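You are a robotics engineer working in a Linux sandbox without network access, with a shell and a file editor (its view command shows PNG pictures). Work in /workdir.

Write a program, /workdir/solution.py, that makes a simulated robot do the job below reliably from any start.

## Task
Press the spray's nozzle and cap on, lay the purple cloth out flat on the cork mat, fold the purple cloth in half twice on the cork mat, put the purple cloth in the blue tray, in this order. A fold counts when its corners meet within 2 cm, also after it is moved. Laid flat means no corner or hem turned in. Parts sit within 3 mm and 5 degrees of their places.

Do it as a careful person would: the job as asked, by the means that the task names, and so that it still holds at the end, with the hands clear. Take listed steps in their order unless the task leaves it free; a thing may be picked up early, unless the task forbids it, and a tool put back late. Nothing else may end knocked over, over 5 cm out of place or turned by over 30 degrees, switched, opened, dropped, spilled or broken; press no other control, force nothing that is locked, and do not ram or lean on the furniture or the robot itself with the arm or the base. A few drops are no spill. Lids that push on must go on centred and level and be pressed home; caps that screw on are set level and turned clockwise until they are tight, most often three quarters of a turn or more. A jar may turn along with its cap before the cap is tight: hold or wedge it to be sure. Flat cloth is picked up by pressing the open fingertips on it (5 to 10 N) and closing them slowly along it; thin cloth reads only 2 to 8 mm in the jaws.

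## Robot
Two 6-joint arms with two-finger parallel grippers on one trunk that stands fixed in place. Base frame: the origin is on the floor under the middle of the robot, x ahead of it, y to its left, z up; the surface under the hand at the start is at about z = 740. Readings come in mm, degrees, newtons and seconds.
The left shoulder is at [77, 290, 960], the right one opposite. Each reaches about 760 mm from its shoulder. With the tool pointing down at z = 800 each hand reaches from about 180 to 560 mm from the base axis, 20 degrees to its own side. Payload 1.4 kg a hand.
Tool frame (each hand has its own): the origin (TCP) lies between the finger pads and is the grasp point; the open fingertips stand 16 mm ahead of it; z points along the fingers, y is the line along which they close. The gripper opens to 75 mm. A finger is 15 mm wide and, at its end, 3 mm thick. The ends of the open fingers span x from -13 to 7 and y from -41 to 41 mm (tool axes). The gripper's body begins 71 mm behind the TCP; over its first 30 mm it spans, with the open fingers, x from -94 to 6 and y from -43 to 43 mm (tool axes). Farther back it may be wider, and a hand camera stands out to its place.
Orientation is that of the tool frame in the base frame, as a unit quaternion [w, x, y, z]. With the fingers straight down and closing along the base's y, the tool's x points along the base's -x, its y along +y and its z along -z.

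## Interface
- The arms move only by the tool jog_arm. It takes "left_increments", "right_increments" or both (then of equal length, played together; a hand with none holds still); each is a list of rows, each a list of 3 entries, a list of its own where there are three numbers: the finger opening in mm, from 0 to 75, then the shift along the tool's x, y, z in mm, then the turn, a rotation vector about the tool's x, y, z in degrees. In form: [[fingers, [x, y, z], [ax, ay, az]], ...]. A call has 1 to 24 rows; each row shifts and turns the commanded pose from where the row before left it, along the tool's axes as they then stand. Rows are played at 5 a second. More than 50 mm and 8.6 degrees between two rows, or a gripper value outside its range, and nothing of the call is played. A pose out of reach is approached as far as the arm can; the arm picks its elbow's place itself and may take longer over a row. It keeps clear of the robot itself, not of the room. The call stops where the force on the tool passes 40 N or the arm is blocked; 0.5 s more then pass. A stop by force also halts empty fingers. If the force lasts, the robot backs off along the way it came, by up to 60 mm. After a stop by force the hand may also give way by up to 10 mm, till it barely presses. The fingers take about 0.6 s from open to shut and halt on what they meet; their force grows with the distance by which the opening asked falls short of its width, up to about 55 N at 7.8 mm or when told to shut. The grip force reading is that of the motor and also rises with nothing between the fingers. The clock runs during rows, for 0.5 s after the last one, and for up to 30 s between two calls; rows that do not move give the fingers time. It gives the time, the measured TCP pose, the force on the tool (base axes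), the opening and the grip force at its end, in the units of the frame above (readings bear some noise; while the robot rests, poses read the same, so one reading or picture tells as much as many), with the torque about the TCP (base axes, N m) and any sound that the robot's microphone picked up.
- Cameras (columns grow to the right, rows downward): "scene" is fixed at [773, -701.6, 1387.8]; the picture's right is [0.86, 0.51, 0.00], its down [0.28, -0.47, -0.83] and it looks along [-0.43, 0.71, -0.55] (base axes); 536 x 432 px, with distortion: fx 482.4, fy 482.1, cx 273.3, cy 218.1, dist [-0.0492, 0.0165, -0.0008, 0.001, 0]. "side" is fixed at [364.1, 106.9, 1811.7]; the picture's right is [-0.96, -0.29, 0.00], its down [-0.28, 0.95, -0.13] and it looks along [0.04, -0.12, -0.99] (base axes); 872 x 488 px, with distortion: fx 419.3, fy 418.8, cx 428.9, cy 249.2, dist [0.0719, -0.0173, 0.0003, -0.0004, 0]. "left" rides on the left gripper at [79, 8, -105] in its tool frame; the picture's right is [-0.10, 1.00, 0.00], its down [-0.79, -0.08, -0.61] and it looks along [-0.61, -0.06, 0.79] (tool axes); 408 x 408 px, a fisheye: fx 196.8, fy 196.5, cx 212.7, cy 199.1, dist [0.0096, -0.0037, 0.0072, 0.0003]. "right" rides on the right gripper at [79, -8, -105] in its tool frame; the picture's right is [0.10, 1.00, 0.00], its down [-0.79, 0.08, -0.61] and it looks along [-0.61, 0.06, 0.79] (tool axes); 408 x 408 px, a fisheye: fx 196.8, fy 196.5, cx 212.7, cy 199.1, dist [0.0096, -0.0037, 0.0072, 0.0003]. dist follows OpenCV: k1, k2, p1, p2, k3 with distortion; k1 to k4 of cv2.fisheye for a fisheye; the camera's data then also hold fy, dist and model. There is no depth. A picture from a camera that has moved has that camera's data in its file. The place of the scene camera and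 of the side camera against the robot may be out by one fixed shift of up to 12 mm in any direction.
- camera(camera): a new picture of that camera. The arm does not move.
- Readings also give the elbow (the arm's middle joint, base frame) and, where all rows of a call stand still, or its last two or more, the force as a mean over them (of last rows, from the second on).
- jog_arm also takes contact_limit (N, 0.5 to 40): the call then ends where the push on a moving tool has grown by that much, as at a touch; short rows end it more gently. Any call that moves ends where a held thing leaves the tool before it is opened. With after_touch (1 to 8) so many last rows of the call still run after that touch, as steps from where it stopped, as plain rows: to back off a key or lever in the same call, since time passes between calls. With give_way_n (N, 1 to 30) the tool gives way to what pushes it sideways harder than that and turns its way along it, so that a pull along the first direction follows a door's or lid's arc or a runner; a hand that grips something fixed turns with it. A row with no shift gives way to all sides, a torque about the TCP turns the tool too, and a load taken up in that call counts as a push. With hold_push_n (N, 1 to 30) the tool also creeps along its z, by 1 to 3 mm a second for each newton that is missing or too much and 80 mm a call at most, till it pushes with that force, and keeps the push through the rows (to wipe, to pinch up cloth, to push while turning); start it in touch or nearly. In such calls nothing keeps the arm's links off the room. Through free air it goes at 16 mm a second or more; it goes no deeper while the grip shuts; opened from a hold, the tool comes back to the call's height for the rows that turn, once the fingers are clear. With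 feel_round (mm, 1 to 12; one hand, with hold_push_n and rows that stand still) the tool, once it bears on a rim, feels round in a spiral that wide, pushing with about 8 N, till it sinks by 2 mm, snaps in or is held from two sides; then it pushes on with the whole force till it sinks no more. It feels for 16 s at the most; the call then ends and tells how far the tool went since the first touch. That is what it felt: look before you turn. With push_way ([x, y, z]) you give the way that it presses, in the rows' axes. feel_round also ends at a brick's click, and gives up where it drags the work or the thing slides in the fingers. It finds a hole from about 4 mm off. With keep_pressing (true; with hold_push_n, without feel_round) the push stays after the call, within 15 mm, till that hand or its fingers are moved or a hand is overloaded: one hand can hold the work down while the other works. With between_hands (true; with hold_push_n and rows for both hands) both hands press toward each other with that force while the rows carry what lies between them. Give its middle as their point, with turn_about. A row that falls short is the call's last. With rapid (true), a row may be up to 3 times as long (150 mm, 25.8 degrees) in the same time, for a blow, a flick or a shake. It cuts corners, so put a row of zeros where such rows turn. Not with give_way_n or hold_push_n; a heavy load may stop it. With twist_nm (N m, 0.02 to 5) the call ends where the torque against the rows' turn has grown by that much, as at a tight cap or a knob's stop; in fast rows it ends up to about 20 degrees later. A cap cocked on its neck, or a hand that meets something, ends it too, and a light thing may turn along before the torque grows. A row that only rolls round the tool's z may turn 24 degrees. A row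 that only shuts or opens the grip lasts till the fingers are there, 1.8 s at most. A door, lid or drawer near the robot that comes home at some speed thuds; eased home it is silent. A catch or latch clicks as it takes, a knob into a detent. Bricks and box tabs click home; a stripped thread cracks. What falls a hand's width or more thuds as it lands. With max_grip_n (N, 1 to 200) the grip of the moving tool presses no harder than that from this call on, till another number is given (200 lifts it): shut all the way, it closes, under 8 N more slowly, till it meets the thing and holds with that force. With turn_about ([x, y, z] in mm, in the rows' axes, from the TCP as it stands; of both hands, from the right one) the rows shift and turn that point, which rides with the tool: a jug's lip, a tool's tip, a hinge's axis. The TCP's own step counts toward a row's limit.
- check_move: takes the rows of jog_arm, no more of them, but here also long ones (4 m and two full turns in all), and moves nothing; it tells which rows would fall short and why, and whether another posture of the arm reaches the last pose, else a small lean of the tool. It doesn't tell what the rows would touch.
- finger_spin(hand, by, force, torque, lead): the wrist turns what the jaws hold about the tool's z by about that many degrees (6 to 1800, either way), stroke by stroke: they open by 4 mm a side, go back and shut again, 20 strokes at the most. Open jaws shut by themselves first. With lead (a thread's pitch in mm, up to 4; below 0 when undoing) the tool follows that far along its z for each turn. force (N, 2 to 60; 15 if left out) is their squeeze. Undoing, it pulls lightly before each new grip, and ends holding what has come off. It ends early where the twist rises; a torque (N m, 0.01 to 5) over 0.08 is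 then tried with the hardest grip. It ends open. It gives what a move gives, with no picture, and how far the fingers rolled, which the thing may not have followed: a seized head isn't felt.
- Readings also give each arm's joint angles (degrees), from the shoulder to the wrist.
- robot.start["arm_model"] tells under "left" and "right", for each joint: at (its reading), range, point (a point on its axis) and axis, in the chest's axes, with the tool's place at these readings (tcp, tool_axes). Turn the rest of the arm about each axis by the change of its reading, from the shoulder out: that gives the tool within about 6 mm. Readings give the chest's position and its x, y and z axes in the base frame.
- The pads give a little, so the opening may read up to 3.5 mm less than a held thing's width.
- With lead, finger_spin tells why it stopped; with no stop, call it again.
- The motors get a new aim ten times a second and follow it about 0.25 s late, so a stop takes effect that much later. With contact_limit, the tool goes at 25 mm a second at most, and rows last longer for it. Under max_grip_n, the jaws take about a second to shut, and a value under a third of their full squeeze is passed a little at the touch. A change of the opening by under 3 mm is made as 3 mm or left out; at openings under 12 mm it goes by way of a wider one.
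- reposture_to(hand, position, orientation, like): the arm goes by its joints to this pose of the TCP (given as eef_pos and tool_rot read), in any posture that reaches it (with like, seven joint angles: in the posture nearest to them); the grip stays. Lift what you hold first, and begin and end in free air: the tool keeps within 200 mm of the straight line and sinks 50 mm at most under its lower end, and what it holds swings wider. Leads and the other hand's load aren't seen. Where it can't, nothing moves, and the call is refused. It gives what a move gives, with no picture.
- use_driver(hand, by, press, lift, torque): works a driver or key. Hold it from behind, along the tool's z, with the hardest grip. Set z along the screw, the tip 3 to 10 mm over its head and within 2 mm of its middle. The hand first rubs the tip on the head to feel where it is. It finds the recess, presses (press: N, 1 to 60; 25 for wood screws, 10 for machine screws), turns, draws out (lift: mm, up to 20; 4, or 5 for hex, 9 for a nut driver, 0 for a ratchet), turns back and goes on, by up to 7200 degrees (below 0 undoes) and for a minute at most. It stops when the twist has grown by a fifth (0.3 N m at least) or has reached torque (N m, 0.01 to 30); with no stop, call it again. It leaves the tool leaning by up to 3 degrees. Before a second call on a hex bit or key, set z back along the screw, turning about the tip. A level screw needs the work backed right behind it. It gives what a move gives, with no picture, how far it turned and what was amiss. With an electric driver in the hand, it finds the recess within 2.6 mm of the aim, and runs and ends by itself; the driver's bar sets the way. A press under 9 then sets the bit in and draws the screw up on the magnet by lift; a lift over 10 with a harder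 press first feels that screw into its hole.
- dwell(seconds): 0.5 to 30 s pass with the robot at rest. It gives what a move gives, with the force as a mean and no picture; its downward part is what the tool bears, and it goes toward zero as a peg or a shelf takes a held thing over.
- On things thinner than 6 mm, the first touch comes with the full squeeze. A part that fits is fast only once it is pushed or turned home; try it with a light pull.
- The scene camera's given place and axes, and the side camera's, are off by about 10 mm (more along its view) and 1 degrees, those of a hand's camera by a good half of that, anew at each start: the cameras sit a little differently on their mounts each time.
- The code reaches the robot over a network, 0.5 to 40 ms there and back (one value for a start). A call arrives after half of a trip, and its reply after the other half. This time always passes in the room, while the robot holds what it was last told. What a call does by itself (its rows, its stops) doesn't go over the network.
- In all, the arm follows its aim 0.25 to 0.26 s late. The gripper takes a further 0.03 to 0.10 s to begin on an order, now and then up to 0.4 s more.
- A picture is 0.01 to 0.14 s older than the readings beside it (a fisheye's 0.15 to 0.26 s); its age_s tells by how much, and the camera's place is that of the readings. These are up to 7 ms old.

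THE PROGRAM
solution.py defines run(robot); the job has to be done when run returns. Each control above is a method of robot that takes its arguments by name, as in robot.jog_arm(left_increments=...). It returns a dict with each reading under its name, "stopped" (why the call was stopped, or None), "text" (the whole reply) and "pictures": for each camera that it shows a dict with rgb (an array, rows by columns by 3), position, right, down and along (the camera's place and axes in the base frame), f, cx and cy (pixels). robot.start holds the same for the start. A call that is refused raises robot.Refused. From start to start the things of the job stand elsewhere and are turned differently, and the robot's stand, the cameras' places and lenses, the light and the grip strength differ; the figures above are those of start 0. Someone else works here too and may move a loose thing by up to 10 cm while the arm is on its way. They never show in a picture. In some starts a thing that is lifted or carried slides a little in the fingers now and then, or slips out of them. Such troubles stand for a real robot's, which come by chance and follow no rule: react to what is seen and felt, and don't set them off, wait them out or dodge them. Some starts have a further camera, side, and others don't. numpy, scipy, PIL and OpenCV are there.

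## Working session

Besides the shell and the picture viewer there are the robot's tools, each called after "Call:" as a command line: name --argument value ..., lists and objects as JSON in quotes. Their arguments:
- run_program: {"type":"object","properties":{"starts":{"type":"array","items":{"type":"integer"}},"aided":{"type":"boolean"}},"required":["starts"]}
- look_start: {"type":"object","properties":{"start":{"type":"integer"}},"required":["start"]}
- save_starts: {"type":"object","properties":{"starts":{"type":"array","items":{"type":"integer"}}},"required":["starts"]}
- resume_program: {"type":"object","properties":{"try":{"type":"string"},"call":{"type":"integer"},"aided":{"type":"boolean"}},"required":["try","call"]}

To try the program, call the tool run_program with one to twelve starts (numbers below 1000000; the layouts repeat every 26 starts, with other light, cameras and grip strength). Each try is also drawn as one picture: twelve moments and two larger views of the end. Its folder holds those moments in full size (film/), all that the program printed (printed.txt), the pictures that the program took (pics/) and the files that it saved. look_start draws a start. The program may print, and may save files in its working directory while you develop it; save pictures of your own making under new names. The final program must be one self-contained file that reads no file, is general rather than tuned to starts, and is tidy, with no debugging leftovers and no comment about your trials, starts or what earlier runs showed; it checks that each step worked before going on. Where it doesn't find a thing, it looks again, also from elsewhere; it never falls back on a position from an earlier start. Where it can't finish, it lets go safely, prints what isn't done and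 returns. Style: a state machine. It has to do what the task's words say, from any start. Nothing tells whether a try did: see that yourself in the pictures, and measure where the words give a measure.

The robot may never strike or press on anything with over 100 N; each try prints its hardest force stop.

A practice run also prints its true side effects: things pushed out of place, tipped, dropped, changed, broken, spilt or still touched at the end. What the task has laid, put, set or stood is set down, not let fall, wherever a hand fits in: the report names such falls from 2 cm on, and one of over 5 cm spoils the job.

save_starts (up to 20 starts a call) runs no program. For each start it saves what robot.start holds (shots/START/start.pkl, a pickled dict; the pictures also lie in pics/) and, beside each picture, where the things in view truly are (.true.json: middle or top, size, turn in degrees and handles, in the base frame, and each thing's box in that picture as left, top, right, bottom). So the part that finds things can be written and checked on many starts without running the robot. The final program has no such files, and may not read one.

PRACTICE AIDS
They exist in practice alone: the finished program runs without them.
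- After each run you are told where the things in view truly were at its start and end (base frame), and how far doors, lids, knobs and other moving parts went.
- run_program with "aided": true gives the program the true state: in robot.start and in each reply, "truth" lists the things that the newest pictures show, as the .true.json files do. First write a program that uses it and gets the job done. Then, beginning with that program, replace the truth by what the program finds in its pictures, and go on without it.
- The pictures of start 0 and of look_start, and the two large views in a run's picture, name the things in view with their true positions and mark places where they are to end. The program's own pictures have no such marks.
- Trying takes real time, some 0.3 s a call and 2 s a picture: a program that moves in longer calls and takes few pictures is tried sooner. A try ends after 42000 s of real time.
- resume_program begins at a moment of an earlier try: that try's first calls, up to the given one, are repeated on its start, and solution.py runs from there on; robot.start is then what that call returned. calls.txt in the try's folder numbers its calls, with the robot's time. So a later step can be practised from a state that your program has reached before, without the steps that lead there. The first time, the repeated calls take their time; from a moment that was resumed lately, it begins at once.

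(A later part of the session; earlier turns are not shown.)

```bash
cd /workdir && cat src/fold.py
```

```text
# ---------------------------------------------------------------- folding and stowing
# For a fold, corners are taken by their edges, led over an arc and laid on the other corners.

class Hold:
    """A corner of the cloth, from which one edge runs along a way and the other to a side.

    To take it, one finger pins the cloth at a depth and an inset while the other rakes the edge that lies across the way toward it.
    The hand's yaw is chosen so that it can afterwards come back by a turn."""

    OUTSIDE = 10.0

    def __init__(self, corner, way, side, depth, inset=14.0, turn=0.0):
        self.corner, self.way, self.side = corner, way, side
        self.depth, self.inset, self.turn = depth, inset, turn

    @classmethod
    def on(cls, quad, way, side, *place):
        """The hold at that corner of a quadrangle whose edges run nearest to a way and a side."""
        axis = np.abs(unit(quad.ways) @ way).argmax() % 2
        line = unit(quad.ways[axis] - quad.ways[axis + 2])
        way = line * np.sign(line @ way)
        side = np.cross(UP, way) * np.sign(np.cross(UP, way) @ side)
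        return cls(quad.corners[(quad.corners @ (way + side)).argmin()], way, side, *place)

    @property
    def pin(self):
        return self.corner + self.way * self.depth + self.side * self.inset

    def grid(self, onward, aside, z=MAT_Z + 2.0):
        """Points at distances from the corner; rows run along the way."""
        return at_height(self.corner, z) + onward[:, None, None] * self.way + aside[None, :, None] * self.side

    def sight(self, views, sideways=True, reach=70.0):
        """Put the corner where views show it, within reach of where it was taken to be."""
        steps = np.arange(-reach, reach + 20.0)
        grid = self.grid(steps, steps)
        cloth, ground = (np.max([view.sample(kind(view.image), grid) for view in views], axis=0) for kind in (purple, bare))
        patches = blobs(ndimage.binary_opening((cloth > 0.5) & (ground < 0.5), iterations=2), 400)
        if not patches:
            raise Failed("the cloth's corner is not to be seen")
        cells = np.argwhere(patches[0])
        tip, edges = cells[cells.sum(1).argmin()], []
        for axis in (0, 1):
            lines = np.arange(tip[1 - axis] + 6, min(tip[1 - axis] + 30, len(steps)))
            edges.append(np.median(patches[0].argmax(axis)[lines]) if len(lines) else tip[axis])
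        onward, aside = (tip + edges) / 2.0 + steps[0] - 0.5
        self.corner = self.corner + onward * self.way + aside * self.side * sideways
        tag(views[-1], 'corner'); log('   corner', ints([onward, aside]), at_corner(self))


def rake_postures(holds):
    """Postures with level jaws that close along the holds' ways."""
    tilts = np.arange(-35.0, 56.0, 2.5)
    options = {arm: np.vstack([tool_axes(np.full_like(tilts, heading(hold.way) + turn), tilts) for turn in (-90.0, 90.0)])
               for arm, hold in holds.items()}
    yaws = {arm: heading(-options[arm][..., 0]) for arm in holds}
    spots = {arm: hold.pin - hold.way * hold.depth * 0.7 for arm, hold in holds.items()}
    costs = {arm: np.tile((tilts - 12.0) ** 2 / 40.0, 2) + 0.2 * np.abs(wrap(yaws[arm] - outward(arm, hold.pin)))
             + 1000.0 * (np.abs(wrap(yaws[arm] - hold.turn + arm.kin.sign * 25.0)) > 105.0)
             + 1000.0 * (arm.rig.tray.beside(spots[arm]) < 28.0) for arm, hold in holds.items()}
    return spots, *best_postures(spots, options, costs, (0.0, 60.0))


def slide(rig, holds, postures, openings, push, clear, dip, leads):
    """Press the fingertips down from a clear height, one on each pin, and slide the other, a dip lower, through openings.

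    The hand leads against the finger's friction, and presses less where the jaws are nearly shut."""
    def pose(arm, opening, height, ahead=0.0, share=1.0):
        way = holds[arm].way
        axes = from_rotvec(np.cross(way, UP) * np.degrees(share * dip / max(opening, 16.0))) @ postures[arm]
        return tip_pose(holds[arm].pin + way * (ahead - opening / 2.0) + UP * (height - dip / 2.0), axes)

    def command(arm, goal, force):
        give = arm.kin.deflection(arm.q, arm.LINK_GIVE + arm.MOTOR_GIVE) * -force
        (point, axes), (aim, aim_axes) = hovers[arm], arm.aimed
        return goal[0] + aim - point + give[:3], from_rotvec(give[3:]) @ aim_axes @ axes.T @ goal[1]

    hovers = {arm: pose(arm, openings[0], clear) for arm in holds}
    rig.play({arm: path(arm.aimed, hovers[arm], 15.0) + [None] for arm in holds}, dict.fromkeys(holds, openings[:1]))
    for _ in range(2):
        settle(rig, hovers)
    rows = [(openings[0], height, 0.0, 1.0, 0.0) for height in np.arange(clear - 7.0, 3.0, -7.0)]
    rows += [(openings[0], 2.0, 0.0, 1.0, push * share) for share in (0.0, 0.5, 1.0, 1.0, 1.0)]
    for k, opening in enumerate(openings[1:]):
        share = np.interp(opening, (4.0, 16.0), (0.25, 1.0))
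        rows.append((opening, 2.0, leads[0] * min(k + 1, 3) * share + leads[1] * min(k + 1, 6) / 6.0, share, push * share))
    rows += rows[-1:] * 3
    poses, done = {arm: [command(arm, pose(arm, *row[:4]), row[4]) for row in rows] for arm in holds}, 0
    while done < len(rows):
        done += slip_row(rig.play({arm: poses[arm][done:] for arm in holds}, dict.fromkeys(holds, [row[0] for row in rows[done:]]),
                                  exact=True, max_grip_n=200.0)) or len(rows)
    log('   rake', [(arm.side[0], h.depth, yt(postures[arm]), ints(rot(2, -heading(h.way)) @ (tip_of(arm.pose) - h.pin)), arm.width, round(arm.force[2])) for arm, h in holds.items()])


def take(rig, seen, holds, layers=1):
    """Look at corners from close by, take them and lift them a little. A hand that gets nothing tries again, farther in."""
    empty = holds
    for views in (seen.views, [], []):
        spots, postures, cost = rake_postures(empty)
        if cost > 1000.0:
            raise Failed("the cloth's corners are out of reach")
        for arm, view in hover(rig, seen, spots, postures).items():
            holds[arm].sight(views + [view], bool(views), 28.0 if views else 45.0)
        openings = np.linspace(max(hold.depth for hold in empty.values()) + Hold.OUTSIDE, SHUT, 10)
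        slide(rig, empty, postures, openings, PAR['pushes'][layers - 1], 14.0, (1.3, PAR['dip2'])[layers - 1], PAR['leads'][layers - 1])
        rig.play({arm: path(arm.pose, (arm.point + UP * 14.0 + hold.way * PAR['slack'][layers - 1], arm.axes)) for arm, hold in empty.items()})
        held('taken', holds)
        empty = {arm: hold for arm, hold in holds.items() if arm not in holding(rig)}
        if not empty:
            return
        for arm, hold in empty.items():
            arm.fingers(30.0, 3)
            hold.depth += 4.0
    raise Failed("the fingers did not get the cloth")


def let_fall(rig, ways, opening, heights, sweep=0.0):
    """Open the jaws forward along ways, level them, and sweep on, so that the rear finger lays the held edges over.

    The heights, over the mat, are that of the sweep and the least for the front finger."""
    plans = {}
    for arm, way in ways.items():
        start, first = tip_of(arm.aimed), arm.aimed[1]
        front = first[:, 1] * np.sign(first[:, 1] @ way)
        lean = -np.degrees(np.arcsin(front[2]))
        rows = [(width, 0.0, 0.0) for width in np.linspace(SHUT, opening, 5)[1:]] + [(opening, share, 0.0) for share in (0.25, 0.5, 0.75, 1.0)]
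        rows += [(opening, 1.0, onward) for onward in np.linspace(0.0, sweep, 7)[1:]] * (sweep > 0.0)
        plans[arm] = []
        for width, share, onward in rows:
            turn = leaning(np.eye(3), way, -share * np.clip(lean, 0.0, 33.0))
            reach = turn @ front * width
            rear = max(start[2] + share * (MAT_Z + heights[0] - start[2]) * (sweep > 0.0), MAT_Z + heights[1] - reach[2])
            plans[arm].append(tip_pose(at_height(start, rear) + way * onward + reach / 2.0, turn @ first))
    rig.play(plans, dict.fromkeys(ways, [row[0] for row in rows]))
    rise(rig, list(ways), UP * 50.0)


def put_back(rig, arm, hold):
    """Lay a corner down where it was taken."""
    rig.play({arm: path(arm.aimed, tip_pose(hold.pin + UP * 10.0, arm.aimed[1]), 12.0)})
    let_fall(rig, {arm: -hold.way}, 24.0, (0.0, 0.0))
    lying('put', {arm: hold})


def take_pair(rig, seen, hold):
    """Take two corners that lie on each other with the right hand. The left hand's camera shows if the lower one stays behind."""
    arm = rig.right
    for _ in range(3):
        take(rig, seen, {arm: hold}, 2)
        rise(rig, [arm], UP * 30.0 + hold.way * PAR['slack'][2])
        glide(rig, {rig.left: (hold.corner + vec(-60.0, 200.0, 190.0), tool_axes(-50.0, 15.0))})
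        view, spots = rig.left.glimpse(), hold.grid(np.arange(14.0, 36.0), np.arange(6.0, 26.0))
        cloth, ground = (np.mean(view.sample(kind(view.image), spots) > 0.5) for kind in (purple, bare))
        lying('far', {arm: Hold.on(Quad(seen), -hold.way, hold.side, 0.)}, False); tag(view, 'under'); log('   under', round(float(cloth), 2), round(float(ground), 2)); held('lifted', {arm: hold})
        if arm in holding(rig) and arm.width > PAR['two'] and ground >= cloth:
            return
        put_back(rig, arm, hold)
        hold.depth += PAR['more2']
    raise Failed("the fingers did not get both layers")


def leaning(axes, way, degrees):
    """A posture leaned so that the hand's body leads along a way."""
    return from_rotvec(np.cross(UP, way) * degrees) @ axes


def lay_on(rig, goals, tips, opening, heights, sweep):
    """Bring the fingertips exactly to points before the goals, and let the held corners fall on these."""
    settle(rig, {arm: tip_pose(tip, arm.aimed[1]) for arm, tip in tips.items()})
    lying('down', goals, False)
    let_fall(rig, {arm: -goal.way for arm, goal in goals.items()}, opening, heights, sweep)
    lying('laid', goals, False)


def fold_away(rig, holds, goals, pull):
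    """Draw the cloth nearer by its held near corners, and lay these on the far ones.

    Where the hands cannot come back far enough, they do the rest of the pull by rising."""
    def go(starts, ends, stages, step=16.0):
        """Stages are shares of the ways from starts to ends, heights and leans."""
        carry(rig, {arm: [starts[arm] + (ends[arm] - starts[arm]) * share + UP * height for share, height, _ in stages] for arm in holds},
              {arm: [leaning(postures[arm], -back, lean) for *_, lean in stages] for arm in holds}, step)

    def ends():
        return {arm: goal.pin + goal.way * PAR['back1'] - goal.side * PAR['out1'][arm is rig.right] for arm, goal in goals.items()}

    postures = {arm: tool_axes(heading(-arm.axes[:, 0]), 12.0) for arm in holds}
    first = {arm: at_height(tip_of(arm.pose), MAT_Z) for arm in holds}
    back = -sum(hold.way for hold in holds.values()) / 2.0
    level = np.clip(min(point[0] for point in first.values()) - 235.0, 0.0, pull)
    nearest, starts = ({arm: point + back * length for arm, point in first.items()} for length in (level, pull))
    top = max(22.0, np.sqrt((pull - level) * PAR['lift1']))
    go(first, nearest, [(0.03, 22.0, 0.0), (0.35, 22.0, 0.0), (0.7, 22.0, 0.0), (1.0, 22.0, 0.0), (1.0, top, 0.0)], 14.0)
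    for goal in goals.values():
        goal.corner = goal.corner + back * max(pull - 15.0, 0.0)
    held('pulled', holds); lying('far', goals, False)
    go(starts, ends(), [(share, height, 0.0) for share, height in PAR['arc1'][0] if share * 250.0 > pull - level])
    for arm, goal in goals.items():
        goal.sight([arm.glimpse()])
    go(starts, ends(), PAR['down1'], 10.0)
    lay_on(rig, goals, {arm: end + UP * PAR['down1'][-1][1] for arm, end in ends().items()}, *PAR['fall1'])


def fold_across(rig, hold, goal):
    """Lay the held end of the once folded cloth on its other end.

    The hand swings low and wide about the loose end of the new crease, so that the rest of the flap rolls over after it.
    A stage is the hand's bearing from there, its height, its distance against that at the start, and its turn, lean and added tilt."""
    arm = rig.right
    start, end = at_height(tip_of(arm.pose), MAT_Z), goal.pin + goal.way * PAR['back2'] - goal.side * PAR['out2']
    first, middle = np.degrees(np.arcsin(-arm.axes[2, 0])), (start + end) / 2.0
    leans = np.arange(PAR['lean2'], -11.0, -5.0)
    last = np.array([leaning(tool_axes(heading(hold.way) + 90.0, first - 15.0), hold.way, lean) for lean in leans])
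    most = leans[(strain(arm, *tip_pose(end + UP * PAR['arc2'][-1][1], last)) + np.arange(len(leans)) * 10.0).argmin()]
    log('   lean', most)
    points, postures = [], []
    for bearing, height, share, turn, lean, tilt in PAR['arc2']:
        level = np.sqrt(share ** 2 - (max(height - 14.0, 0.0) / norm(start - middle)) ** 2)
        points.append(middle + rot(2, bearing) @ (start - middle) * level + UP * height)
        postures.append(rot(2, turn) @ leaning(tool_axes(heading(hold.way) + 90.0, first + tilt), hold.way, min(lean, most)))
    carry(rig, {arm: points}, {arm: postures}, 13.0)
    both('arc', arm, hold, goal, postures[-1])
    lay_on(rig, {arm: goal}, {arm: points[-1]}, *PAR['fall2'])


def over_tray(rig, sights):
    """Views by the left hand's camera from places (x, y from the mat's middle) and yaws, one after the other."""
    for x, y, yaw in sights:
        pose = vec(min(rig.mat.centre[0], 500.0) + x, rig.mat.centre[1] + y, 1000.0), tool_axes(yaw, 35.0)
        glide(rig, {rig.left: pose, rig.right: home(rig.right)}, {rig.left: [OPEN]})
        yield rig.left.look()


def find_tray(rig):
    """Place the tray by the left hand's camera and the fixed ones, from as many places as it takes."""
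    views = [view for view in map(rig.look, rig.fixed) if view.placed]
    for view in over_tray(rig, [(0.0, 260.0, 15.0), (-60.0, 300.0, 0.0), (20.0, 150.0, 40.0)]):
        views.append(view)
        tray = Tray.find([view], rig.mat) or Tray.find(views, rig.mat)
        if tray is not None:
            return tray
    raise Failed("the tray is not to be seen")


def take_apex(rig, seen, arm):
    """Take the twice folded cloth by the corner where its creases meet. Returns the way that this corner points."""
    corner, inside, outside = Hold.on(Quad(seen), along(0.0), along(-90.0), 0.0), 24.0, 16.0
    way = -unit(corner.way + corner.side)
    apex = seen.points[(seen.points @ way).argmax()]
    _, postures, cost = rake_postures({arm: Hold(apex, -way, corner.side, inside, 0.0, 70.0)})
    if cost > 1000.0:
        raise Failed("the folded cloth is out of reach")
    tips = {arm: apex - way * (inside - outside) / 2.0}
    hover(rig, seen, tips, postures)
    lower(rig, tips, postures, inside + outside, 26.0, 2)
    stack('before', arm)
    stroke(rig, {arm: -way * ((inside + outside) / 2.0 + PAR['lead3'])}, (inside + outside, SHUT), 8.0)
    check_grip(rig, [arm], inside + outside)
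    stack('rake', arm)
    return way


def tow(rig, arm, way):
    """Draw the folded cloth by its apex over the tray's corner, and lay it down inside.

    It trails in line with its diagonal, so that no layer is pulled askew. Returns the bearing that its loose corners end at."""
    start, stages = tip_of(arm.aimed), []
    for x, y, z in PAR['track']:
        stages.append(at_height(rig.tray.centre, MAT_Z) + rig.tray.axes @ vec(min(x, 746.0 - rig.tray.centre[0]), y, z))
    track = np.array(waypoints([start, start + along(heading(way) - 50.0) * 40.0 + UP * 22.0] + stages, 5.0))
    turns = [heading(way)]
    for step in np.diff(track, axis=0):
        turns.append(turns[-1] + np.degrees(np.cross(along(turns[-1]), step)[2] / 125.0))
    yaws = np.maximum(np.array(turns) - 90.0, np.interp(rig.tray.local(track)[:, 1], *PAR['yaws']))
    tilts = np.clip((norm((track - arm.kin.base)[:, :2]) - 470.0) / 4.2, 12.0, 52.0)
    wishes = np.array([tool_axes(yaw, tilt) @ rot(2, yaw + 90.0 - turn) for yaw, tilt, turn in zip(yaws, tilts, turns)])
    picks = np.arange(len(track))[::-8][::-1]
    log('   turns', ints(np.array(turns)[picks]), ints(yaws[picks]))
    for part in np.split(picks, np.searchsorted(rig.tray.local(track[picks])[:, 1], PAR['parts'])):
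        carry(rig, {arm: track[part]}, {arm: wishes[part]}, 14.0)
        stack('tow', arm, wishes[part[-1]])
    let_fall(rig, {arm: along(90.0)}, *PAR['fall3'])
    stack('free', arm)
    return turns[-1] - 180.0
```

```bash
cd /workdir && cat src/arm.py src/main.py src/exp_base.py src/exp_fold5.py src/exp_job.py tools/dev.sh
```

```text
# ---------------------------------------------------------------- arms

class Failed(Exception):
    """A step did not work; the message says what was seen or felt."""


class GiveUp(Exception):
    """The job cannot be finished; the message says why."""


def path(start, end, step=30.0, turn=7.0):
    """Evenly spaced poses on the straight way from one pose to another, without the first."""
    spin = to_rotvec(start[1].T @ end[1])
    count = int(np.ceil(max(1.0, norm(end[0] - start[0]) / step, norm(spin) / turn)))
    return [(start[0] + (end[0] - start[0]) * k / count, start[1] @ from_rotvec(spin * k / count))
            for k in range(1, count + 1)]


class Arm:
    """One arm. Its point and axes are the true pose of the tool, as far as the model knows it."""

    LINK_GIVE = vec(0.04, 0.04, 0.05, 0.5, 0.7, 0.7)
    MOTOR_GIVE = vec(0.15, 0.125, 0.125, 1.8, 2.2, 2.5)

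    def __init__(self, rig, side, start):
        self.rig, self.side = rig, side
        self.kin = Kinematics(start["arm_model"][side], start["chest position"])
        self.read(start)
        camera = View(start["pictures"][side])
        point, axes = self.aim = self.kin.forward(self.q)
        self.model = TrueArm(self.kin, (axes.T @ (camera.origin - point), axes.T @ camera.axes))
        self.grip = min(self.width, OPEN)
        self.held, self.unloaded = None, []

    def read(self, reply):
        angles = np.delete(np.array(reply[self.side + "_joint angles"], float), 2)
        self.q = self.kin.inverse(np.array(reply[self.side + "_eef_pos"], float), self.kin.forward(angles)[1])
        if np.abs(self.q - angles).max() > 1.0:
            self.q = angles
        self.width = reply[self.side + "_grip_width"]
        self.force = np.array(reply.get(self.side + "_mean force") or reply[self.side + "_ft_force"], float)

    @property
    def pose(self):
        return self.model.tool(self.q)

    @property
    def point(self):
        return self.pose[0]

    @property
    def axes(self):
        return self.pose[1]

    @property
    def aimed(self):
        """The true pose that the motors are told to hold."""
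        return self.model.tool(self.kin.inverse(*self.aim))

    def resync(self, lost, exact=False):
        """Keep the notion of the commanded pose near the measured one: stops and limits change it."""
        point, axes = self.kin.forward(self.q)
        miss, turn = point - self.aim[0], to_rotvec(self.aim[1].T @ axes)
        share = 1.0 if lost else 0.0 if exact else 1.0 if norm(miss) > 20.0 or norm(turn) > 6.0 else 0.15
        self.aim = self.aim[0] + share * miss, self.aim[1] @ from_rotvec(share * turn)

    def margin(self, point, axes):
        return self.kin.margin(self.model.joints(point, axes))

    def rows(self, poses, grips):
        """Rows that take the commanded pose through true poses, and the commanded pose after each."""
        rows, aims = [], [self.aim]
        for pose, grip in zip(poses, grips):
            point, axes = aims[-1]
            goal = aims[-1] if pose is None else self.kin.forward(self.model.joints(*pose))
            shift, turn = axes.T @ (goal[0] - point), to_rotvec(axes.T @ goal[1])
            shift, turn = shift / max(1.0, norm(shift) / 49.0), turn / max(1.0, norm(turn) / 8.5)
            rows.append([float(np.clip(grip, 0.0, OPEN)), shift.tolist(), turn.tolist()])
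            aims.append((point + axes @ shift, axes @ from_rotvec(turn)))
        return rows, aims[1:]

    def play(self, poses, grips=None, **options):
        return self.rig.play({self: poses}, None if grips is None else {self: grips}, **options)

    def move(self, point, axes=None, step=30.0, grip=None, **options):
        start = self.aimed
        poses = path(start, (np.asarray(point, float), start[1] if axes is None else axes), step)
        return self.play(poses, None if grip is None else [grip] * len(poses), **options)

    def shift(self, by, **options):
        return self.move(self.aimed[0] + by, **options)

    def sink(self, goal, axes, most=3.0, step=2.5, onward=False):
        """Go straight down to a point in short steps, or till the push passes most (N), gives way or something snaps.

        Under a push the soft joints would swing the tool aside, so the command leads against that.
        It starts in free air unless it goes onward from a touch. Returns the push, the height and whether it snapped."""
        self.unloaded = self.unloaded if onward else []
        point, push, peak, snapped = self.point, 3.0 * onward, 0.0, False
        for _ in range(70):
            give = vec(0.0, 0.0, -np.clip(point[2] - goal[2], 0.5, step), 0.0, 0.0, 0.0)
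            if push:
                give = self.kin.deflection(self.q, self.LINK_GIVE + self.MOTOR_GIVE)
                give *= -min(3.0, 4.0 / give[2])
            lean = to_rotvec(axes @ self.axes.T) - self.kin.deflection(self.q, self.LINK_GIVE)[3:] * push
            lean *= 0.25 * (norm(lean) > 1.5)
            aside = at_height(goal - point, 0.0) * (0.8 if push else 0.45)
            aimed = self.aimed
            stopped = self.play([(aimed[0] + give[:3] + aside, from_rotvec(give[3:] + lean) @ aimed[1]), None, None], exact=True, pushing=True)
            recent = self.unloaded[-8:] or [self.force[2]]
            push = self.force[2] - np.median(recent)
            if push < np.clip(np.ptp(recent) + 1.5, 3.0, 6.0):
                self.unloaded.append(self.force[2])
                push = 0.0
            point = self.point + self.kin.deflection(self.q, self.LINK_GIVE)[:3] * push
            peak, snapped = max(peak, push), "snap" in str(self.rig.reply.get("heard"))
            log('      sink', round(push, 1), point - goal, self.force, snapped)
            if snapped or stopped or push > most or peak > max(push + 6.0, 9.0) or point[2] < goal[2] + 0.4:
                break
            if push and norm((point - goal)[:2]) > 7.0:
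                break
        return push, point[2], snapped

    def fingers(self, opening, rows=1, **options):
        openings = np.linspace(min(self.width, OPEN), opening, rows + 1)[1:]
        return self.play([None] * rows, openings, **options)

    def glimpse(self):
        """The hand camera's view, placed by the arm's model alone: best for seeing things against the hand."""
        self.play([None] * 2)
        view = View(self.rig.picture(self.side))
        view.origin, view.axes = self.model.camera(self.q)
        return view

    def look(self):
        """The hand camera's view, placed by the mat. A view from a new posture also refines the model."""
        view = self.glimpse()
        if all(np.abs(pose[0] - self.q).max() > 5.0 for pose in self.model.poses):
            self.model.learn(view, self.q, self.width, self.rig.mat)
        view.origin, view.axes = self.model.camera(self.q)
        self.rig.mat.locate(view, (0.25, 1.5))
        return view


class Rig:
    """The robot: both arms and the fixed cameras."""

    def __init__(self, robot):
        self.robot = robot
        self.left, self.right = self.arms = [Arm(self, side, robot.start) for side in ("left", "right")]
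        self.fixed = {name: None for name in ("scene", "side") if name in robot.start["pictures"]}
        self.mat = self.tray = None
        self.posts = {}

    def picture(self, name):
        return self.robot.camera(camera=name)["pictures"][name]

    def look(self, name):
        """A fixed camera's view, placed by the mat the first time that it shows the mat well."""
        view = View(self.picture(name))
        if self.fixed[name] is not None:
            view.origin, view.axes = self.fixed[name]
        elif self.mat.locate(view, (1.0, 15.0)) is not None:
            self.fixed[name] = view.origin, view.axes
        view.placed = self.fixed[name] is not None
        return view

    def play(self, poses, grips=None, exact=False, pushing=False, **options):
        """Play poses (None: stay) and openings for one arm or both. Returns why it stopped, if that was a slip or came of pushing."""
        grips = grips or {}
        count = max(len(p) for p in poses.values())
        plans = {}
        for arm, way in poses.items():
            openings = list(grips.get(arm, [arm.grip]))
            plans[arm] = arm.rows(list(way) + [None] * (count - len(way)), openings + openings[-1:] * count)
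        for first in range(0, count, 24):
            rows = {arm.side + "_increments": plan[0][first:first + 24] for arm, plan in plans.items()}
            self.reply = self.robot.jog_arm(**rows, **options)
            for arm in self.arms:
                arm.read(self.reply)
            for arm, (played, aims) in plans.items():
                last = min(first + 24, count) - 1
                arm.grip, arm.aim = played[last][0], aims[last]
                arm.resync(bool(self.reply["stopped"]) or "hold_push_n" in options, exact)
            stopped = self.reply["stopped"]
            if stopped and not pushing and "left the tool" not in stopped:
                raise Failed(stopped)
            if stopped:
                return stopped
        return None

    def stand_down(self, reason):
        """Let go of everything safely and tell what is left undone."""
        try:
            if self.right.held is not None:
                put_aside(self.right)
            self.recover()
        except (Failed, self.rig.robot.Refused) as trouble:
            print(f"The hands could not be got clear: {trouble}")
        undone = [f"the {kind.name} is not on" for kind in self.loose] + ["the cloth does not lie folded twice in the tray"]
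        print(f"Not done: {', '.join(undone)} ({reason}).")


def run(robot):
    job = Job(robot)
    state = job.calibrate
    try:
        while state is not None:
            try:
                state = state()
            except (Failed, robot.Refused) as trouble:
                print(f"{state.__name__}: {trouble}")
                job.count("recovering", 150)
                job.failed.append(state)
                state = job.recover
    except GiveUp as reason:
        job.stand_down(reason)
import random
def tc(): return np.array([world(c) for c in T('cloth')['own_corners']])
def yt(A): return int(heading(-A[:,0])),int(round(np.degrees(np.arcsin(-A[2,0]))))
def spy(tag):
    if MATTRUE[0] is None or not globals().get('SPY'): return
    W[0].rig.look('scene').tag=tag; log('   spy',tag,[(int(norm(tc()-tip_of(a.pose)).argmin()),ints(min(tc()-tip_of(a.pose),key=norm)),a.width) for a in W[0].rig.arms],ints(tc()))
LAST={}
import random
def LEAN():
    LAST['lean']=random.choice(globals().get('LEANS',[0.,25.])); return LAST['lean']
def before():
    if MATTRUE[0] is not None: LAST['before']=tc()
def px(plan,p): return tuple(np.int32(np.array(plan.xy.shape[:2])-1-(np.asarray(p)[:2]-plan.low))[::-1].tolist())
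def save_top():
    im=LAST['im']; plan=LAST['plan']; c=LAST['c']
    u,v=px(plan,c); u=int(np.clip(u,240,im.shape[1]-240)); v=int(np.clip(v,220,im.shape[0]-220))
    out=im[v-220:v+220,u-240:u+240].copy()
    cv2.putText(out,LAST['text'],(5,432),0,.7,(0,255,255),2); cv2.imwrite(LAST['file'],out)
def mark(tips,unlike,holds=None):
    for p in tips.values(): cv2.circle(LAST['im'],px(LAST['plan'],p),9,(0,255,0),2)
    LAST['text']+=f' u{unlike:.0f}'+' R'*bool(holds); save_top()
    if MATTRUE[0] is not None: log('   choose'+'R'*bool(holds),round(unlike),[(int(norm(tc()-p).argmin()),int(norm(tc()-p).min())) for p in tips.values()])
def show(o,q,tag):
    plan=o.plan; view=o.views[0]
    im=np.clip(plan.of(view,view.image,745)[::-1,::-1,::-1]*190,0,255).astype(np.uint8).copy()
    for p in o.points[::4]: cv2.circle(im,px(plan,p),0,(0,255,255),-1)
    for k in o.corners: cv2.putText(im,str(int(k.angle)),px(plan,k.point-k.inward*16),0,.55,(255,255,255),1)
    text=f'{tag} a{o.area:.2f}'
    log('   QUAD',tag,'area',round(o.area,3),'sides',q.sides,'gaps',q.gaps,'wob',round(q.wobble,1))
    if MATTRUE[0] is not None:
        C=tc(); t=T('cloth'); text+=f" o{t['lies_open']}"
        for i,p in enumerate(C):
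            cv2.circle(im,px(plan,p),4,(0,0,255),-1);cv2.putText(im,f'{i}:{int(p[2]-743)}',px(plan,p+[-16,0,0]),0,.55,(0,0,255),1)
        log('   TRUE',tag,t['lies_open'],'top',t['top_z'],'sides',norm(C-np.roll(C,-1,0)).round(),'z',(C[:,2]-743).round())
        if tag=='fold1' and 'before' in LAST:
            B=LAST['before']; far=np.argsort(-B[:,0]); prs=[(i,min(far[2:],key=lambda j:abs(B[j,1]-B[i,1]))) for i in sorted(far[:2],key=lambda i:-B[i,1])]
            LAST['m1']=max(norm(C[i]-C[j]) for i,j in prs); LAST['prs']=prs; log('   MISS1',ints(prs),[ints(C[i]-C[j]) for i,j in prs])
            text+=' m'+str([int(norm(C[i]-C[j])) for i,j in prs])
        if tag in('fold2','tray') and 'prs' in LAST:
            (a,b),(c,d)=LAST['prs']; m=int(norm(C[:,None]-C).max())
            log('   MISS2',tag,'max',m,'first',[ints(C[i]-C[j]) for i,j in LAST['prs']],'second',[ints(C[i]-C[j]) for i,j in ((c,a),(d,b))])
            text+=f' m{m}'; LAST['m2']=m
    LAST.update(im=im,plan=plan,text=text,c=o.centre,file=f'top_{NCALL[0]:04d}.png'); save_top()
    for v in o.views: v.tag='survey_'+tag
    closeups(q,tag)
PAR=dict(want1=0.,want2=0.,g3=0.,short=170.,long=30.,quarter=180.,skew=0.,taut=0,ease=-3.)
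PROFS=dict(old=[(35.,30.),(0.,14.)],high=[(24.,75.),(7.,32.),(0.,12.)])
BASE=dict(jaws='t',jw=.3,depth=26.,open=44.,prof=PROFS['high'],ease=-3.)
PAR.update(BASE)
def draw(what,good=True):
    c=random.choice; v={}
    if not globals().get('DRAW'): return
    if what=='spread':
        PAR.update(BASE)
        if good:
            v=dict(c([dict(jaws='t',depth=26.,open=44.),dict(jaws='t',depth=20.,open=36.),dict(jaws='y',depth=24.,open=38.,jw=1.),dict(jaws='r',depth=26.,open=40.,jw=1.)]),p=c(['old','high','high']),ease=c([-8.,-3.]))
            PAR['prof']=PROFS[v['p']]
    if what=='fold1': v=dict(taut=c([0,-3.]),ease=-3.,want1=c([0.,4.]))
    if what=='fold2': v=dict(skew=c([0.,8.,16.]),want2=4.)
    PAR.update(v); log('DRAW',what,v)
def ints(a): return str(np.round(a).astype(int).tolist()).replace(' ','')
def truehalves(arm,way):
    if MATTRUE[0] is None: return ''
    d=tc()-tip_of(arm.pose); return ints(d@way)+ints(d@np.cross(way,UP))
def rel(tag,arms,way,wish):
    if MATTRUE[0] is None or not globals().get('SPY'): return
    v=W[0].rig.look('scene'); v.tag=tag; d=tc()-at_height(np.mean([tip_of(a.pose) for a in arms],0),743)
    log('   ',tag,int(angle_between(arms[0].axes,wish)),'along',ints(d@way),'out',ints(d@np.cross(way,UP)),'z',ints(d[:,2]),'w',[a.width for a in arms])
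def closeup(arm,point,yaw,tag):
    pts=at_height(point,787.)+45*np.stack([np.cos(np.radians(YAWS)),np.sin(np.radians(YAWS)),0*YAWS],-1)
    cost=np.abs(wrap(YAWS-yaw))+2*np.abs(TILTS-20)+strain(arm,pts,POSTURES,(0.,60.)); k=cost.argmin()
    if cost[k]>1000: return log('   no closeup')
    other=[a for a in arm.rig.arms if a is not arm][0]
    glide(arm.rig,{arm:(pts[k]+UP*70,POSTURES[k]),other:home(other)}); arm.move(pts[k],POSTURES[k]); v=arm.look(); v.tag='close_'+tag; arm.shift(UP*70)
def closeups(q,tag):
    rig=W[0].rig
    if not globals().get('CLOSE'): return
    if tag=='fold1' and q.sides.min()<175:
        closeup(rig.left,q.corners[(q.corners@vec(1,1,0)).argmax()],-120,tag); closeup(rig.right,q.corners[(q.corners@vec(1,-1,0)).argmax()],120,tag)
    if tag=='fold2' and q.sides.max()<190:
        closeup(rig.right,q.corners[(q.corners@vec(1,-1,0)).argmax()],120,tag)
def next_variant():
    for i,v in enumerate(globals().get('VARIANTS',[])):
        try: os.mkdir(f'/tmp/var_{TAG}_{i}')
        except FileExistsError: continue
        PAR.update(v); log('VARIANT',v); return
def tag(v,t): v.tag=t

PAR.update(k=4.,floor=.015,near=45.,fan=(20.,45.,70.,79.),seed=40.,notch=2.,leads=((2.,0.),(3.,4.)),h7=14.,in7=3.,n7=4,push7=5.,nearly=32.,meet=20.,pressfrom=18.,patience=7000.,close1=False,
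  out1=(-6.,1.),out2=2.,back2=3.5,depth2=20.,quarter=195.,short=175.,long=35.)
def closeups(q,tag): LAST['what']=tag
def note(v,hold,bearing,e):
    v.tag='close_'+LAST.get('what',''); v.mount=(hold.corner,hold.way,hold.side,e); w=v.origin-hold.corner
    log('   closeup',LAST.get('what'),int(heading(w)),int(np.degrees(np.arcsin(unit(w)[2]))),int(norm(w)))
def swing(a,b,c): return [(20,65,a,-5,5,-5),(45,90,a,-20,10,-10),(70,75,b,-35,15,-15),(90,58,b,-45,20,-15),(110,50,c,-45,25,-15),(130,46,c,-35,30,-15),(150,42,.98,-22,35,-15),(168,32,.99,-8,40,-15),(180,15,1.,0,40,-15)]
def draw(what,*a):
    _draw(what)
    if 'sw' in PAR: PAR['arc2']=swing(*dict(n=(.9,.92,.95),w=(.97,.98,.98))[PAR['sw']])
PAR.update(bend=.5,faint=.5,long1=130,run=.55)
PAR.update(arm=12.)
PAR.update(out1=(-2.,3.),back1=-2.,back2=-2.,depth2=21.,inset2=16.,arc2=swing(.97,.98,.98),nearly=22.,meet=19.3,n7=2,short=162.,long=14.)
PAR.update(lift1=310.,edge=508.,ease=-9.,meet1=17.,meet=18.,notch=3.,patience=9000.,track=[(-185,-228,26),(-128,-140,52),(-60,-38,52),(-10,33,42),(20,74,30)])
def tw(n): return world(T(n)['centre'])
def st(tag,*names):
    if MATTRUE[0] is None: return
    log('   ',tag,[(n,tw(n).round(1).tolist(),T(n).get('yaw'),T(n).get('tilt')) for n in names if any(n in k for k in W[0].truth)])
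def misalign(arm,held,bottle):
    if MATTRUE[0] is None: return
    believed=arm.point+arm.axes@held.centre-bottle.centre; true=tw(held.name)-tw('bottle')+UP*13.5
    e=true-believed; a=unit(np.cross(arm.axes[:,1],UP))
    log('   MISALIGN ahead',round(e@a,1),'side',round(e@arm.axes[:,1],1),'z',round(e[2],1),yt(arm.axes))
def print(*a): log('PRINT',*a)
def experiment(w,rig,extra):
    G=globals()
    if rig is None: job=Job(w); w.rig=job.rig; name='calibrate'
    else: job,name=extra
    name=(rig and G.get('FORCE')) or name
    state=getattr(job,name); next_variant()
    if rig is not None and getattr(job,'bottle',None) is None and not job.loose: job.bottle=Bottle(tw('bottle')-UP*13.5)
    if not hasattr(job.rig,'tray'): job.rig.tray=None
    if rig is not None: job.recheck=job.look_at_cloth if job.rig.tray else job.locate_tray
    for a in job.rig.arms: a.__dict__.setdefault('empty',SHUT)
    if G.get('SHUTS') and rig is None:
        for i in range(99):
            try: os.mkdir(f'/tmp/var_{TAG}_s{i}'); G['SHUT']=SHUTS[i%len(SHUTS)]; log('SHUT',SHUT); break
            except FileExistsError: pass
    if not hasattr(job,'seen'):
        job.seen=survey(job.rig) if not job.loose and name not in('look_at_cloth','fold_second') else None
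    now=lambda: getattr(job.rig,'reply',{'t':0})['t']
    try:
        while state and state.__name__ not in STOP and now()<G.get('TMAX',400):
            log('STATE',state.__name__,now())
            try: state=state()
            except (Failed,w.Refused) as e:
                log('FAILED',e); job.failed.append(state); state=None if G.get('NOREC') else job.recover
            if state and state.__name__=='find_parts' and G.get('NOSPRAY'):
                job.loose=[]; job.bottle=Bottle(tw('bottle')-UP*13.5); state=job.locate_tray
            if state and state.__name__=='finish' and G.get('LOOP'): log('DONE',now()); job.visits={}; state=job.start_over('again',job.open_square)
            if state and G.get('LOOP') and MATTRUE[0] is not None:
                if state.__name__=='take_end' and LAST.get('m1',0)>G.get('M1',24): state=job.start_over('miss1',job.open_strip)
                if state.__name__=='stow_cloth' and LAST.get('m2',0)>G.get('M2',36): state=job.start_over('miss2',job.open_square)
            if state and state.__name__ in CHECK: checkpoint(state.__name__,(job,state.__name__))
    except GiveUp as e: job.stand_down(e)
    log('END',now(),job.visits)
#!/bin/bash
# usage: dev.sh "python settings"   (dev build of the state machine)
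cd /workdir; (cat src/kin.py src/view.py src/calib.py src/arm.py src/plan.py src/parts.py src/spray.py src/clothsee.py src/cloth.py src/fold.py src/pile.py src/job.py src/main.py src/dev.py src/exp_base.py src/exp_job.py src/exp_fold3.py src/exp_fold4.py src/exp_fold5.py $EXTRA; echo "STOP=();CHECK=()"; echo "$1") > solution.py; python3 -m py_compile solution.py
```

```bash
cd /workdir && cat src/pile.py && sed -n 60,130p src/clothsee.py && grep -n "PAR" src/exp_fold3.py src/exp_fold4.py | cut -c1-420 && cat tools/final.py
```

```text
# ---------------------------------------------------------------- judging a fold

def line_filters(across=1.2, length=4.0):
    """Filters that answer to thin dark lines of every direction."""
    x, y = np.mgrid[-10:11, -10:11]
    filters = []
    for cos, sin, _ in along(np.arange(0.0, 180.0, 15.0)):
        a, b = (x * cos + y * sin) / across, (y * cos - x * sin) / length
        bell = np.exp(-(a ** 2 + b ** 2) / 2.0)
        kernel = (a ** 2 - np.average(a ** 2, weights=bell)) * bell
        filters.append(kernel / kernel[kernel > 0.0].sum())
    return filters


def layer_edges(view, grid):
    """On a grid of 1 mm: where a view shows cloth, and how plainly it shows the dark line that the edge of a layer makes."""
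    cloth = ndimage.binary_opening(view.sample(purple(view.image), grid) > 0.5)
    hidden = ndimage.binary_opening(~cloth & (view.sample(bare(view.image), grid) < 0.5), iterations=2)
    inner = ndimage.binary_erosion(cloth, iterations=2, border_value=1) & ~ndimage.binary_dilation(hidden, iterations=7)
    shade = np.log(view.sample(view.image.sum(-1), grid) + 0.05)
    shade = shade[tuple(ndimage.distance_transform_edt(~inner, return_distances=False, return_indices=True))]
    answers = np.array([cv2.filter2D(shade, -1, kernel) for kernel in line_filters()])
    grain = 1.48 * np.median(np.abs(answers[:, inner])) if inner.any() else 0.0
    return cloth, inner * answers.max(0) / np.hypot(PAR['k'] * grain, PAR['floor'])


class Pile:
    """Corners that lie on each other, as a close view shows them: the outline's outermost points and the top layer's corner.

    The top layer's rim is where rays from within it first meet an edge. Where its corner stands up, the rim is blunt or notched."""

    def __init__(self, view, hold, z):
        self.hold, steps = hold, np.arange(-35.0, 110.0)
        grid = hold.grid(steps, steps, z)
        cloth, edges = layer_edges(view, grid)
        patches = blobs(cloth, 3000)
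        if not patches:
            raise Failed("the cloth's corners are not to be seen")
        cells = np.argwhere(patches[0])
        cells = cells[norm(cells - cells[cells.sum(1).argmin()]) < PAR['near']]
        points = [cells[(cells @ way[:2]).argmin()] for way in along(np.array(PAR['fan']))]
        seed, ways = np.min(points, axis=0) + PAR['seed'], -along(np.arange(5.0, 86.0, 2.0))[:, :2]
        rays = np.moveaxis(seed + ways[:, None] * np.arange(0.0, 80.0, 0.5)[:, None], -1, 0)
        inside = ndimage.map_coordinates(patches[0].astype(float), rays, order=1) > 0.5
        stops = (ndimage.map_coordinates(edges, rays, order=1) > 1.0) | (inside[:, ::-1].cumsum(1)[:, ::-1] == 0)
        rim = seed + ways * 0.5 * ndimage.median_filter(stops.argmax(1), 5, mode="nearest")[:, None]
        points.append(rim[rim.sum(1) < rim.sum(1).min() + 2.0].mean(0))
        self.top = grid[0, 0] + points[-1] @ [hold.way, hold.side]
        before, middle, after = (np.pad(rim, [(0, 0), (0, 1)])[k:len(rim) - 12 + k] for k in (0, 6, 12))
        notch = np.cross(unit(after - before), middle - before)[:, 2]
        blunt = (points[-1].sum() - rim[norm(rim - points[-1]) < 22.0].min(0).sum()) / np.sqrt(2.0)
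        self.spread = pdist(points).max()
        points += [middle[notch.argmax(), :2]] if notch.max() > PAR['notch'] else []
        self.apart = np.hypot(pdist(points).max(), np.interp(blunt, (5.0, 10.0), (7.0, 17.0)))


def eye_on(rig, point, bearing):
    """A close view from above of a corner that points to a bearing, by that hand whose camera gets there best."""
    wish, options = unit(UP + 0.09 * along(bearing)), []
    for arm in rig.arms:
        mount, back = arm.model.camera_mount()[0], -along(outward(arm, point))
        for nearer, aside, distance in itertools.product((0.0, 0.15, 0.3, 0.5, 0.8), (0.0, -0.2, 0.2), (160.0, 210.0)):
            way = unit(wish + nearer * back + aside * np.cross(UP, back))
            sights = -unit(way * distance + along(bearing) * vec(-15.0, 60.0)[:, None]) @ POSTURES
            good = ((np.abs(sights[..., 0] + 0.15) < 0.32) & (sights[..., 2] > 0.75)).all(1)
            points, axes = point + way * distance - POSTURES[good] @ mount, POSTURES[good]
            costs = strain(arm, points, axes, (0.0, -30.0)) + 30.0 * norm(sights[good, :, :2].mean(1) + [0.25, 0.0])
            options.append((costs.min() + 90.0 * norm(way - wish) + 0.3 * distance, arm, points[costs.argmin()], axes[costs.argmin()]))
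    cost, arm, *pose = min(options, key=lambda option: option[0])
    if cost > 1000.0:
        raise Failed("no camera gets near the cloth's corners")
    glide(rig, {each: pose if each is arm else home(each) for each in rig.arms}, {arm: [OPEN]})
    return arm.look()


def pile_at(rig, quad, bearing):
    """The corners that point to a bearing from the middle of a folded cloth."""
    hold = Hold.on(quad, along(bearing + 135.0), along(bearing - 135.0), 10.0, 10.0)
    view = eye_on(rig, hold.pin, heading(-hold.way - hold.side))
    note(view, hold, bearing, 85)
    return Pile(view, hold, MAT_Z + 7.0)


def press_down(rig, found):
    """Stroke a corner that stands up outward with the right hand's fingertips, and hold it down for a while."""
    arm, inward = rig.right, unit(found.hold.way + found.hold.side)
    spot = at_height(found.top, MAT_Z)
    _, postures, cost = rake_postures({arm: Hold(spot, inward, inward, 0.0, 0.0)})
    if cost > 1000.0:
        raise Failed("the cloth's corners are out of reach")
    glide(rig, {arm: tip_pose(spot + inward * 30.0 + UP * 70.0, postures[arm]), rig.left: home(rig.left)}, {arm: [10.0]})
    lower(rig, {arm: spot + inward * 30.0}, postures, 10.0, PAR['h7'] + 6.0, 2)
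    rig.play({arm: path(arm.aimed, (arm.aimed[0] - inward * (30.0 - PAR['in7']) - UP * 6.0, arm.aimed[1]), 5.0)})
    pile('stroked')
    for _ in range(PAR['n7']):
        stroke(rig, {arm: np.zeros(3)}, (10.0, 10.0), PAR['push7'])
    pile('pressed'); held('press', {arm: Hold(spot, inward, np.cross(UP, inward), 0.)})
    rise(rig, [arm])
    pile('left')
    def stretch(self, first, last):
        return self.points[np.arange(first, last) % len(self.points)]


class Corner:
    """A convex corner of the outline: its point, its inner angle and the direction into the cloth."""

    def __init__(self, outline, index):
        self.index = index
        self.point = outline.points[index]
        back, ahead = outline.stretch(index - 40, index - 8)[::-1], outline.stretch(index + 8, index + 40)
        self.sides = [unit(side[16:].mean(0) - side[:16].mean(0)) for side in (back, ahead)]
        self.angle = np.degrees(np.arccos(np.clip(self.sides[0] @ self.sides[1], -1.0, 1.0)))
        self.inward = unit(unit(back.mean(0) - self.point) + unit(ahead.mean(0) - self.point))


class Quad:
    """Four straight lines fitted to an outline. The corners run anticlockwise."""

    def __init__(self, outline):
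        points = outline.points
        box = np.pad(cv2.boxPoints(cv2.minAreaRect(points[:, :2].astype(np.float32))), [(0, 0), (0, 1)], constant_values=MAT_Z)
        corners = box[np.argsort(heading(box - box.mean(0)))].astype(float)
        for _ in range(4):
            ways = np.roll(corners, -1, 0) - corners
            share = ((points[:, None] - corners) * ways).sum(-1) / norm(ways) ** 2
            off = np.cross(points[:, None] - corners, unit(ways))[..., 2]
            lines = []
            for k in range(4):
                near = (np.abs(off).argmin(1) == k) & (np.abs(share[:, k] - 0.5) < 0.42)
                slope, shift = np.polyfit(share[near, k], off[near, k], 1) if near.sum() > 20 else (0.0, 0.0)
                out = np.cross(unit(ways[k]), UP)
                lines.append((corners[k] + shift * out, ways[k] + slope * out))
            corners = np.array([p + u * np.cross(q - p, v)[2] / np.cross(u, v)[2] for (p, u), (q, v) in zip(lines[-1:] + lines, lines)])
        self.corners, self.centre = corners, corners.mean(0)
        self.ways = np.roll(corners, -1, 0) - corners
        self.sides = norm(self.ways)
        self.gaps = norm(points[:, None] - corners).min(0)
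        self.wobble = np.abs(off).min(1).max()


class Tray:
    """The blue tray: a square with a low rim."""

    HALF, FLOOR, RIM = 108.0, 744.0, 770.0

    def __init__(self, centre, yaw):
        self.centre, self.axes = at_height(centre, self.FLOOR), rot(2, yaw)

    @classmethod
    def find(cls, views, mat):
        """The tray, if the views together show all of it."""
        plan = TopMap(mat.centre - [250.0, 100.0, 0.0], mat.centre + [480.0, 620.0, 0.0])
        mask = np.zeros(plan.xy.shape[:2], bool)
        for view in views:
            red, green, blue = np.moveaxis(view.image / (view.image.sum(-1, keepdims=True) + 0.1), -1, 0)
            shown = ((green - red > 0.05) & (blue - green > 0.06)).astype(np.float32)
            mask |= (plan.of(view, shown, cls.FLOOR) > 0.5) & (plan.of(view, shown, cls.RIM) > 0.5)
        patches = blobs(mask, 5000)
        if not patches:
            return None
        centre, sides, yaw = cv2.minAreaRect(plan.xy[patches[0]].astype(np.float32))
        log('   tray', np.array(centre) - mat.centre[:2], np.array(sides), yaw)
        return cls(centre, (yaw + 45.0) % 90.0 - 45.0) if np.abs(np.array(sides) - 2.0 * cls.HALF).max() < 22.0 else None

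    def local(self, points):
        return ((points - self.centre) @ self.axes)[..., :2]

    def beside(self, points):
        """How far points lie from the rim, seen from above."""
        return np.abs(np.abs(self.local(points)).max(-1) - self.HALF)
src/exp_fold3.py:27:    if v: PAR.update(v); log('DRAW',what,v)
src/exp_fold3.py:28:PAR.update(dips=(1.3,2.4),pushes=(7.,10.),far=430.,overs=(6.,-4.),in3=26.,g3=40.,lean3=0.,fall3=(20.,0.),h3=[22,26,32,42,52,58,58,58],prof3=((110.,58.),(58.,50.),(22.,30.),(0.,14.)),hx=11.,lean1=15.,pre=20.,depth1=21.,depth2=20.,fall2=(20.,30.),
src/exp_fold3.py:35:PAR.update(how3='stroke',more2=2.,fine=(20.,36.),overs=(6.,2.))
src/exp_fold3.py:50:PAR.update(lean2=40.,sink1=6.)
src/exp_fold3.py:52:PAR.update(dips=(1.3,1.6),pushes=(7.,20.),leads=(2.,3.),slack=(0.,8.,16.),arc2=arcs(.9,.92,.95))
src/exp_fold3.py:53:PAR.update(fall1=(22.,(9.,5.),24.),fall2=(18.,(11.,8.),28.),fall3=(20.,(0.,5.)))
src/exp_fold3.py:54:PAR.update(rakefrom=0.,depth0=21.,again=60.,fall0=(22.,(9.,5.),20.),out2=5.,overs=(6.,4.))
src/exp_fold3.py:78:PAR.update(lead3=3.,fall3=(16.,(0.,5.)))
src/exp_fold3.py:102:PAR.update(out1=8.,dip2=1.6,inset2=20.,overs=(2.5,8.),out2=1.)
src/exp_fold3.py:111:PAR.update(track=CORNER,yaws=((-150.,20.,70.),(-60.,-20.,0.)),parts=(-130.,-10.),depth4=24.,less=(-8.,4.,16.,28.))
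src/exp_fold3.py:117:PAR.update(out1=(3.,7.),overs=(14.,16.),tilt5=10.,past=6.,push5=3.,yaws=((-200.,-20.,70.),(-60.,-22.,0.)),track=[(-230,-215,24),(-150,-146,52),(-70,-70,52),(24,22,40),(22,78,30)])
src/exp_fold3.py:122:    if v: PAR.update(v); log('DRAW',what,v)
src/exp_fold3.py:123:    if 'arc' in v: PAR['arc2']=ARC[v['arc']]
src/exp_fold3.py:125:PAR.update(out1=(-4.,14.),overs=(7.,4.),depth2=22.,inset2=18.,arc2=ARC['fast'],track=TRACK['line'])
src/exp_fold3.py:129:    if what=='stow' and 'tr' in PAR: PAR['track']=TRACK[PAR['tr']]
src/exp_fold3.py:130:    if 'sw1' in PAR: PAR['fall1']=(22.,(9.,5.),PAR['sw1'])
src/exp_fold3.py:131:    if 'sw2' in PAR: PAR['fall2']=(18.,(11.,8.),PAR['sw2'])
src/exp_fold3.py:134:PAR.update(arc1=ARC1['low'],hx=12.,h2=15.,half=(146.,146.),early2=0.,fall0=(22.,(9.,5.),(20.,20.)),fall1=(22.,(9.,5.),8.),fall2=(18.,(12.,8.),-2.),
src/exp_fold3.py:138:    if 'a1' in PAR: PAR['arc1']=ARC1[PAR['a1']]
src/exp_fold4.py:1:PAR.update(out1=(1.,1.),arc1=ARC1['high'],fall0=(22.,(9.,5.),20.),two=1.95,push6=5.)
src/exp_fold4.py:7:PAR.update(REL1['low']); PAR.update(REL2['low'])
src/exp_fold4.py:10:    if 'r1' in PAR: PAR.update(REL1[PAR['r1']])
src/exp_fold4.py:11:    if 'r2' in PAR: PAR.update(REL2[PAR['r2']])
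src/exp_fold4.py:26:PAR.update(wipe=(10.,72.),push6=8.,lead6=-1.,pin1=(7.,24.),pin2=(9.,24.),out2=3.,depth2=20.,short=190,quarter=220,long=60)
src/exp_fold4.py:31:PAR.update(dip6=-4.,wipe=(16.,72.),lead6=0.,push6=6.)
# strip-dev build: writes /workdir/final.py (copy to solution.py to run)
import ast,re,subprocess,sys,os
os.chdir('/workdir')
parts='kin view calib arm plan parts spray clothsee cloth fold pile job main'.split()
src=''.join(open(f'src/{p}.py').read() for p in parts)
DEV=set('log st misalign spy show mark before rel tag draw held lying both stack nip pile note'.split())
G={}
os.chdir('/tmp'); exec(src+''.join(open(f'/workdir/src/{p}.py').read() for p in 'dev exp_base exp_job exp_fold3 exp_fold4 exp_fold5'.split()),G); os.chdir('/workdir')
PAR=G['PAR']
if len(sys.argv)>1: PAR.update(eval(sys.argv[1]))
lines=src.split('\n'); drop=set(); keep=set()
for n in ast.walk(ast.parse(src)):
    if isinstance(n,ast.stmt):
        if isinstance(n,ast.Expr) and isinstance(n.value,ast.Call) and isinstance(n.value.func,ast.Name) and n.value.func.id in DEV: drop|=set(range(n.lineno,n.end_lineno+1))
        else: keep.add(n.lineno)
assert not drop&keep,[lines[i-1] for i in drop&keep]
out='\n'.join(l for i,l in enumerate(lines,1) if i not in drop)
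out,n=re.subn(r'''PAR\[['"](\w+)['"]\]''',lambda m:repr(PAR[m[1]]),out)
open('final.py','w').write(out)
tree=ast.parse(out); import builtins
defined={n.id for n in ast.walk(tree) if isinstance(n,ast.Name) and isinstance(n.ctx,ast.Store)}|{n.name for n in ast.walk(tree) if isinstance(n,(ast.FunctionDef,ast.ClassDef,ast.ExceptHandler))}|{n.arg for n in ast.walk(tree) if isinstance(n,ast.arg)}|{(a.asname or a.name) for n in ast.walk(tree) if isinstance(n,(ast.Import,ast.ImportFrom)) for a in n.names}
used={n.id for n in ast.walk(tree) if isinstance(n,ast.Name) and isinstance(n.ctx,ast.Load)}
attrs={n.attr for n in ast.walk(tree) if isinstance(n,ast.Attribute)}
print('lines',out.count('\n'),'PAR inlined',n,'undefined',used-defined-set(dir(builtins)))
print('unused',sorted(x for x in defined-used-attrs if x and x not in('run','_')))
print('long lines',sum(len(l)>150 for l in out.split('\n')))
```

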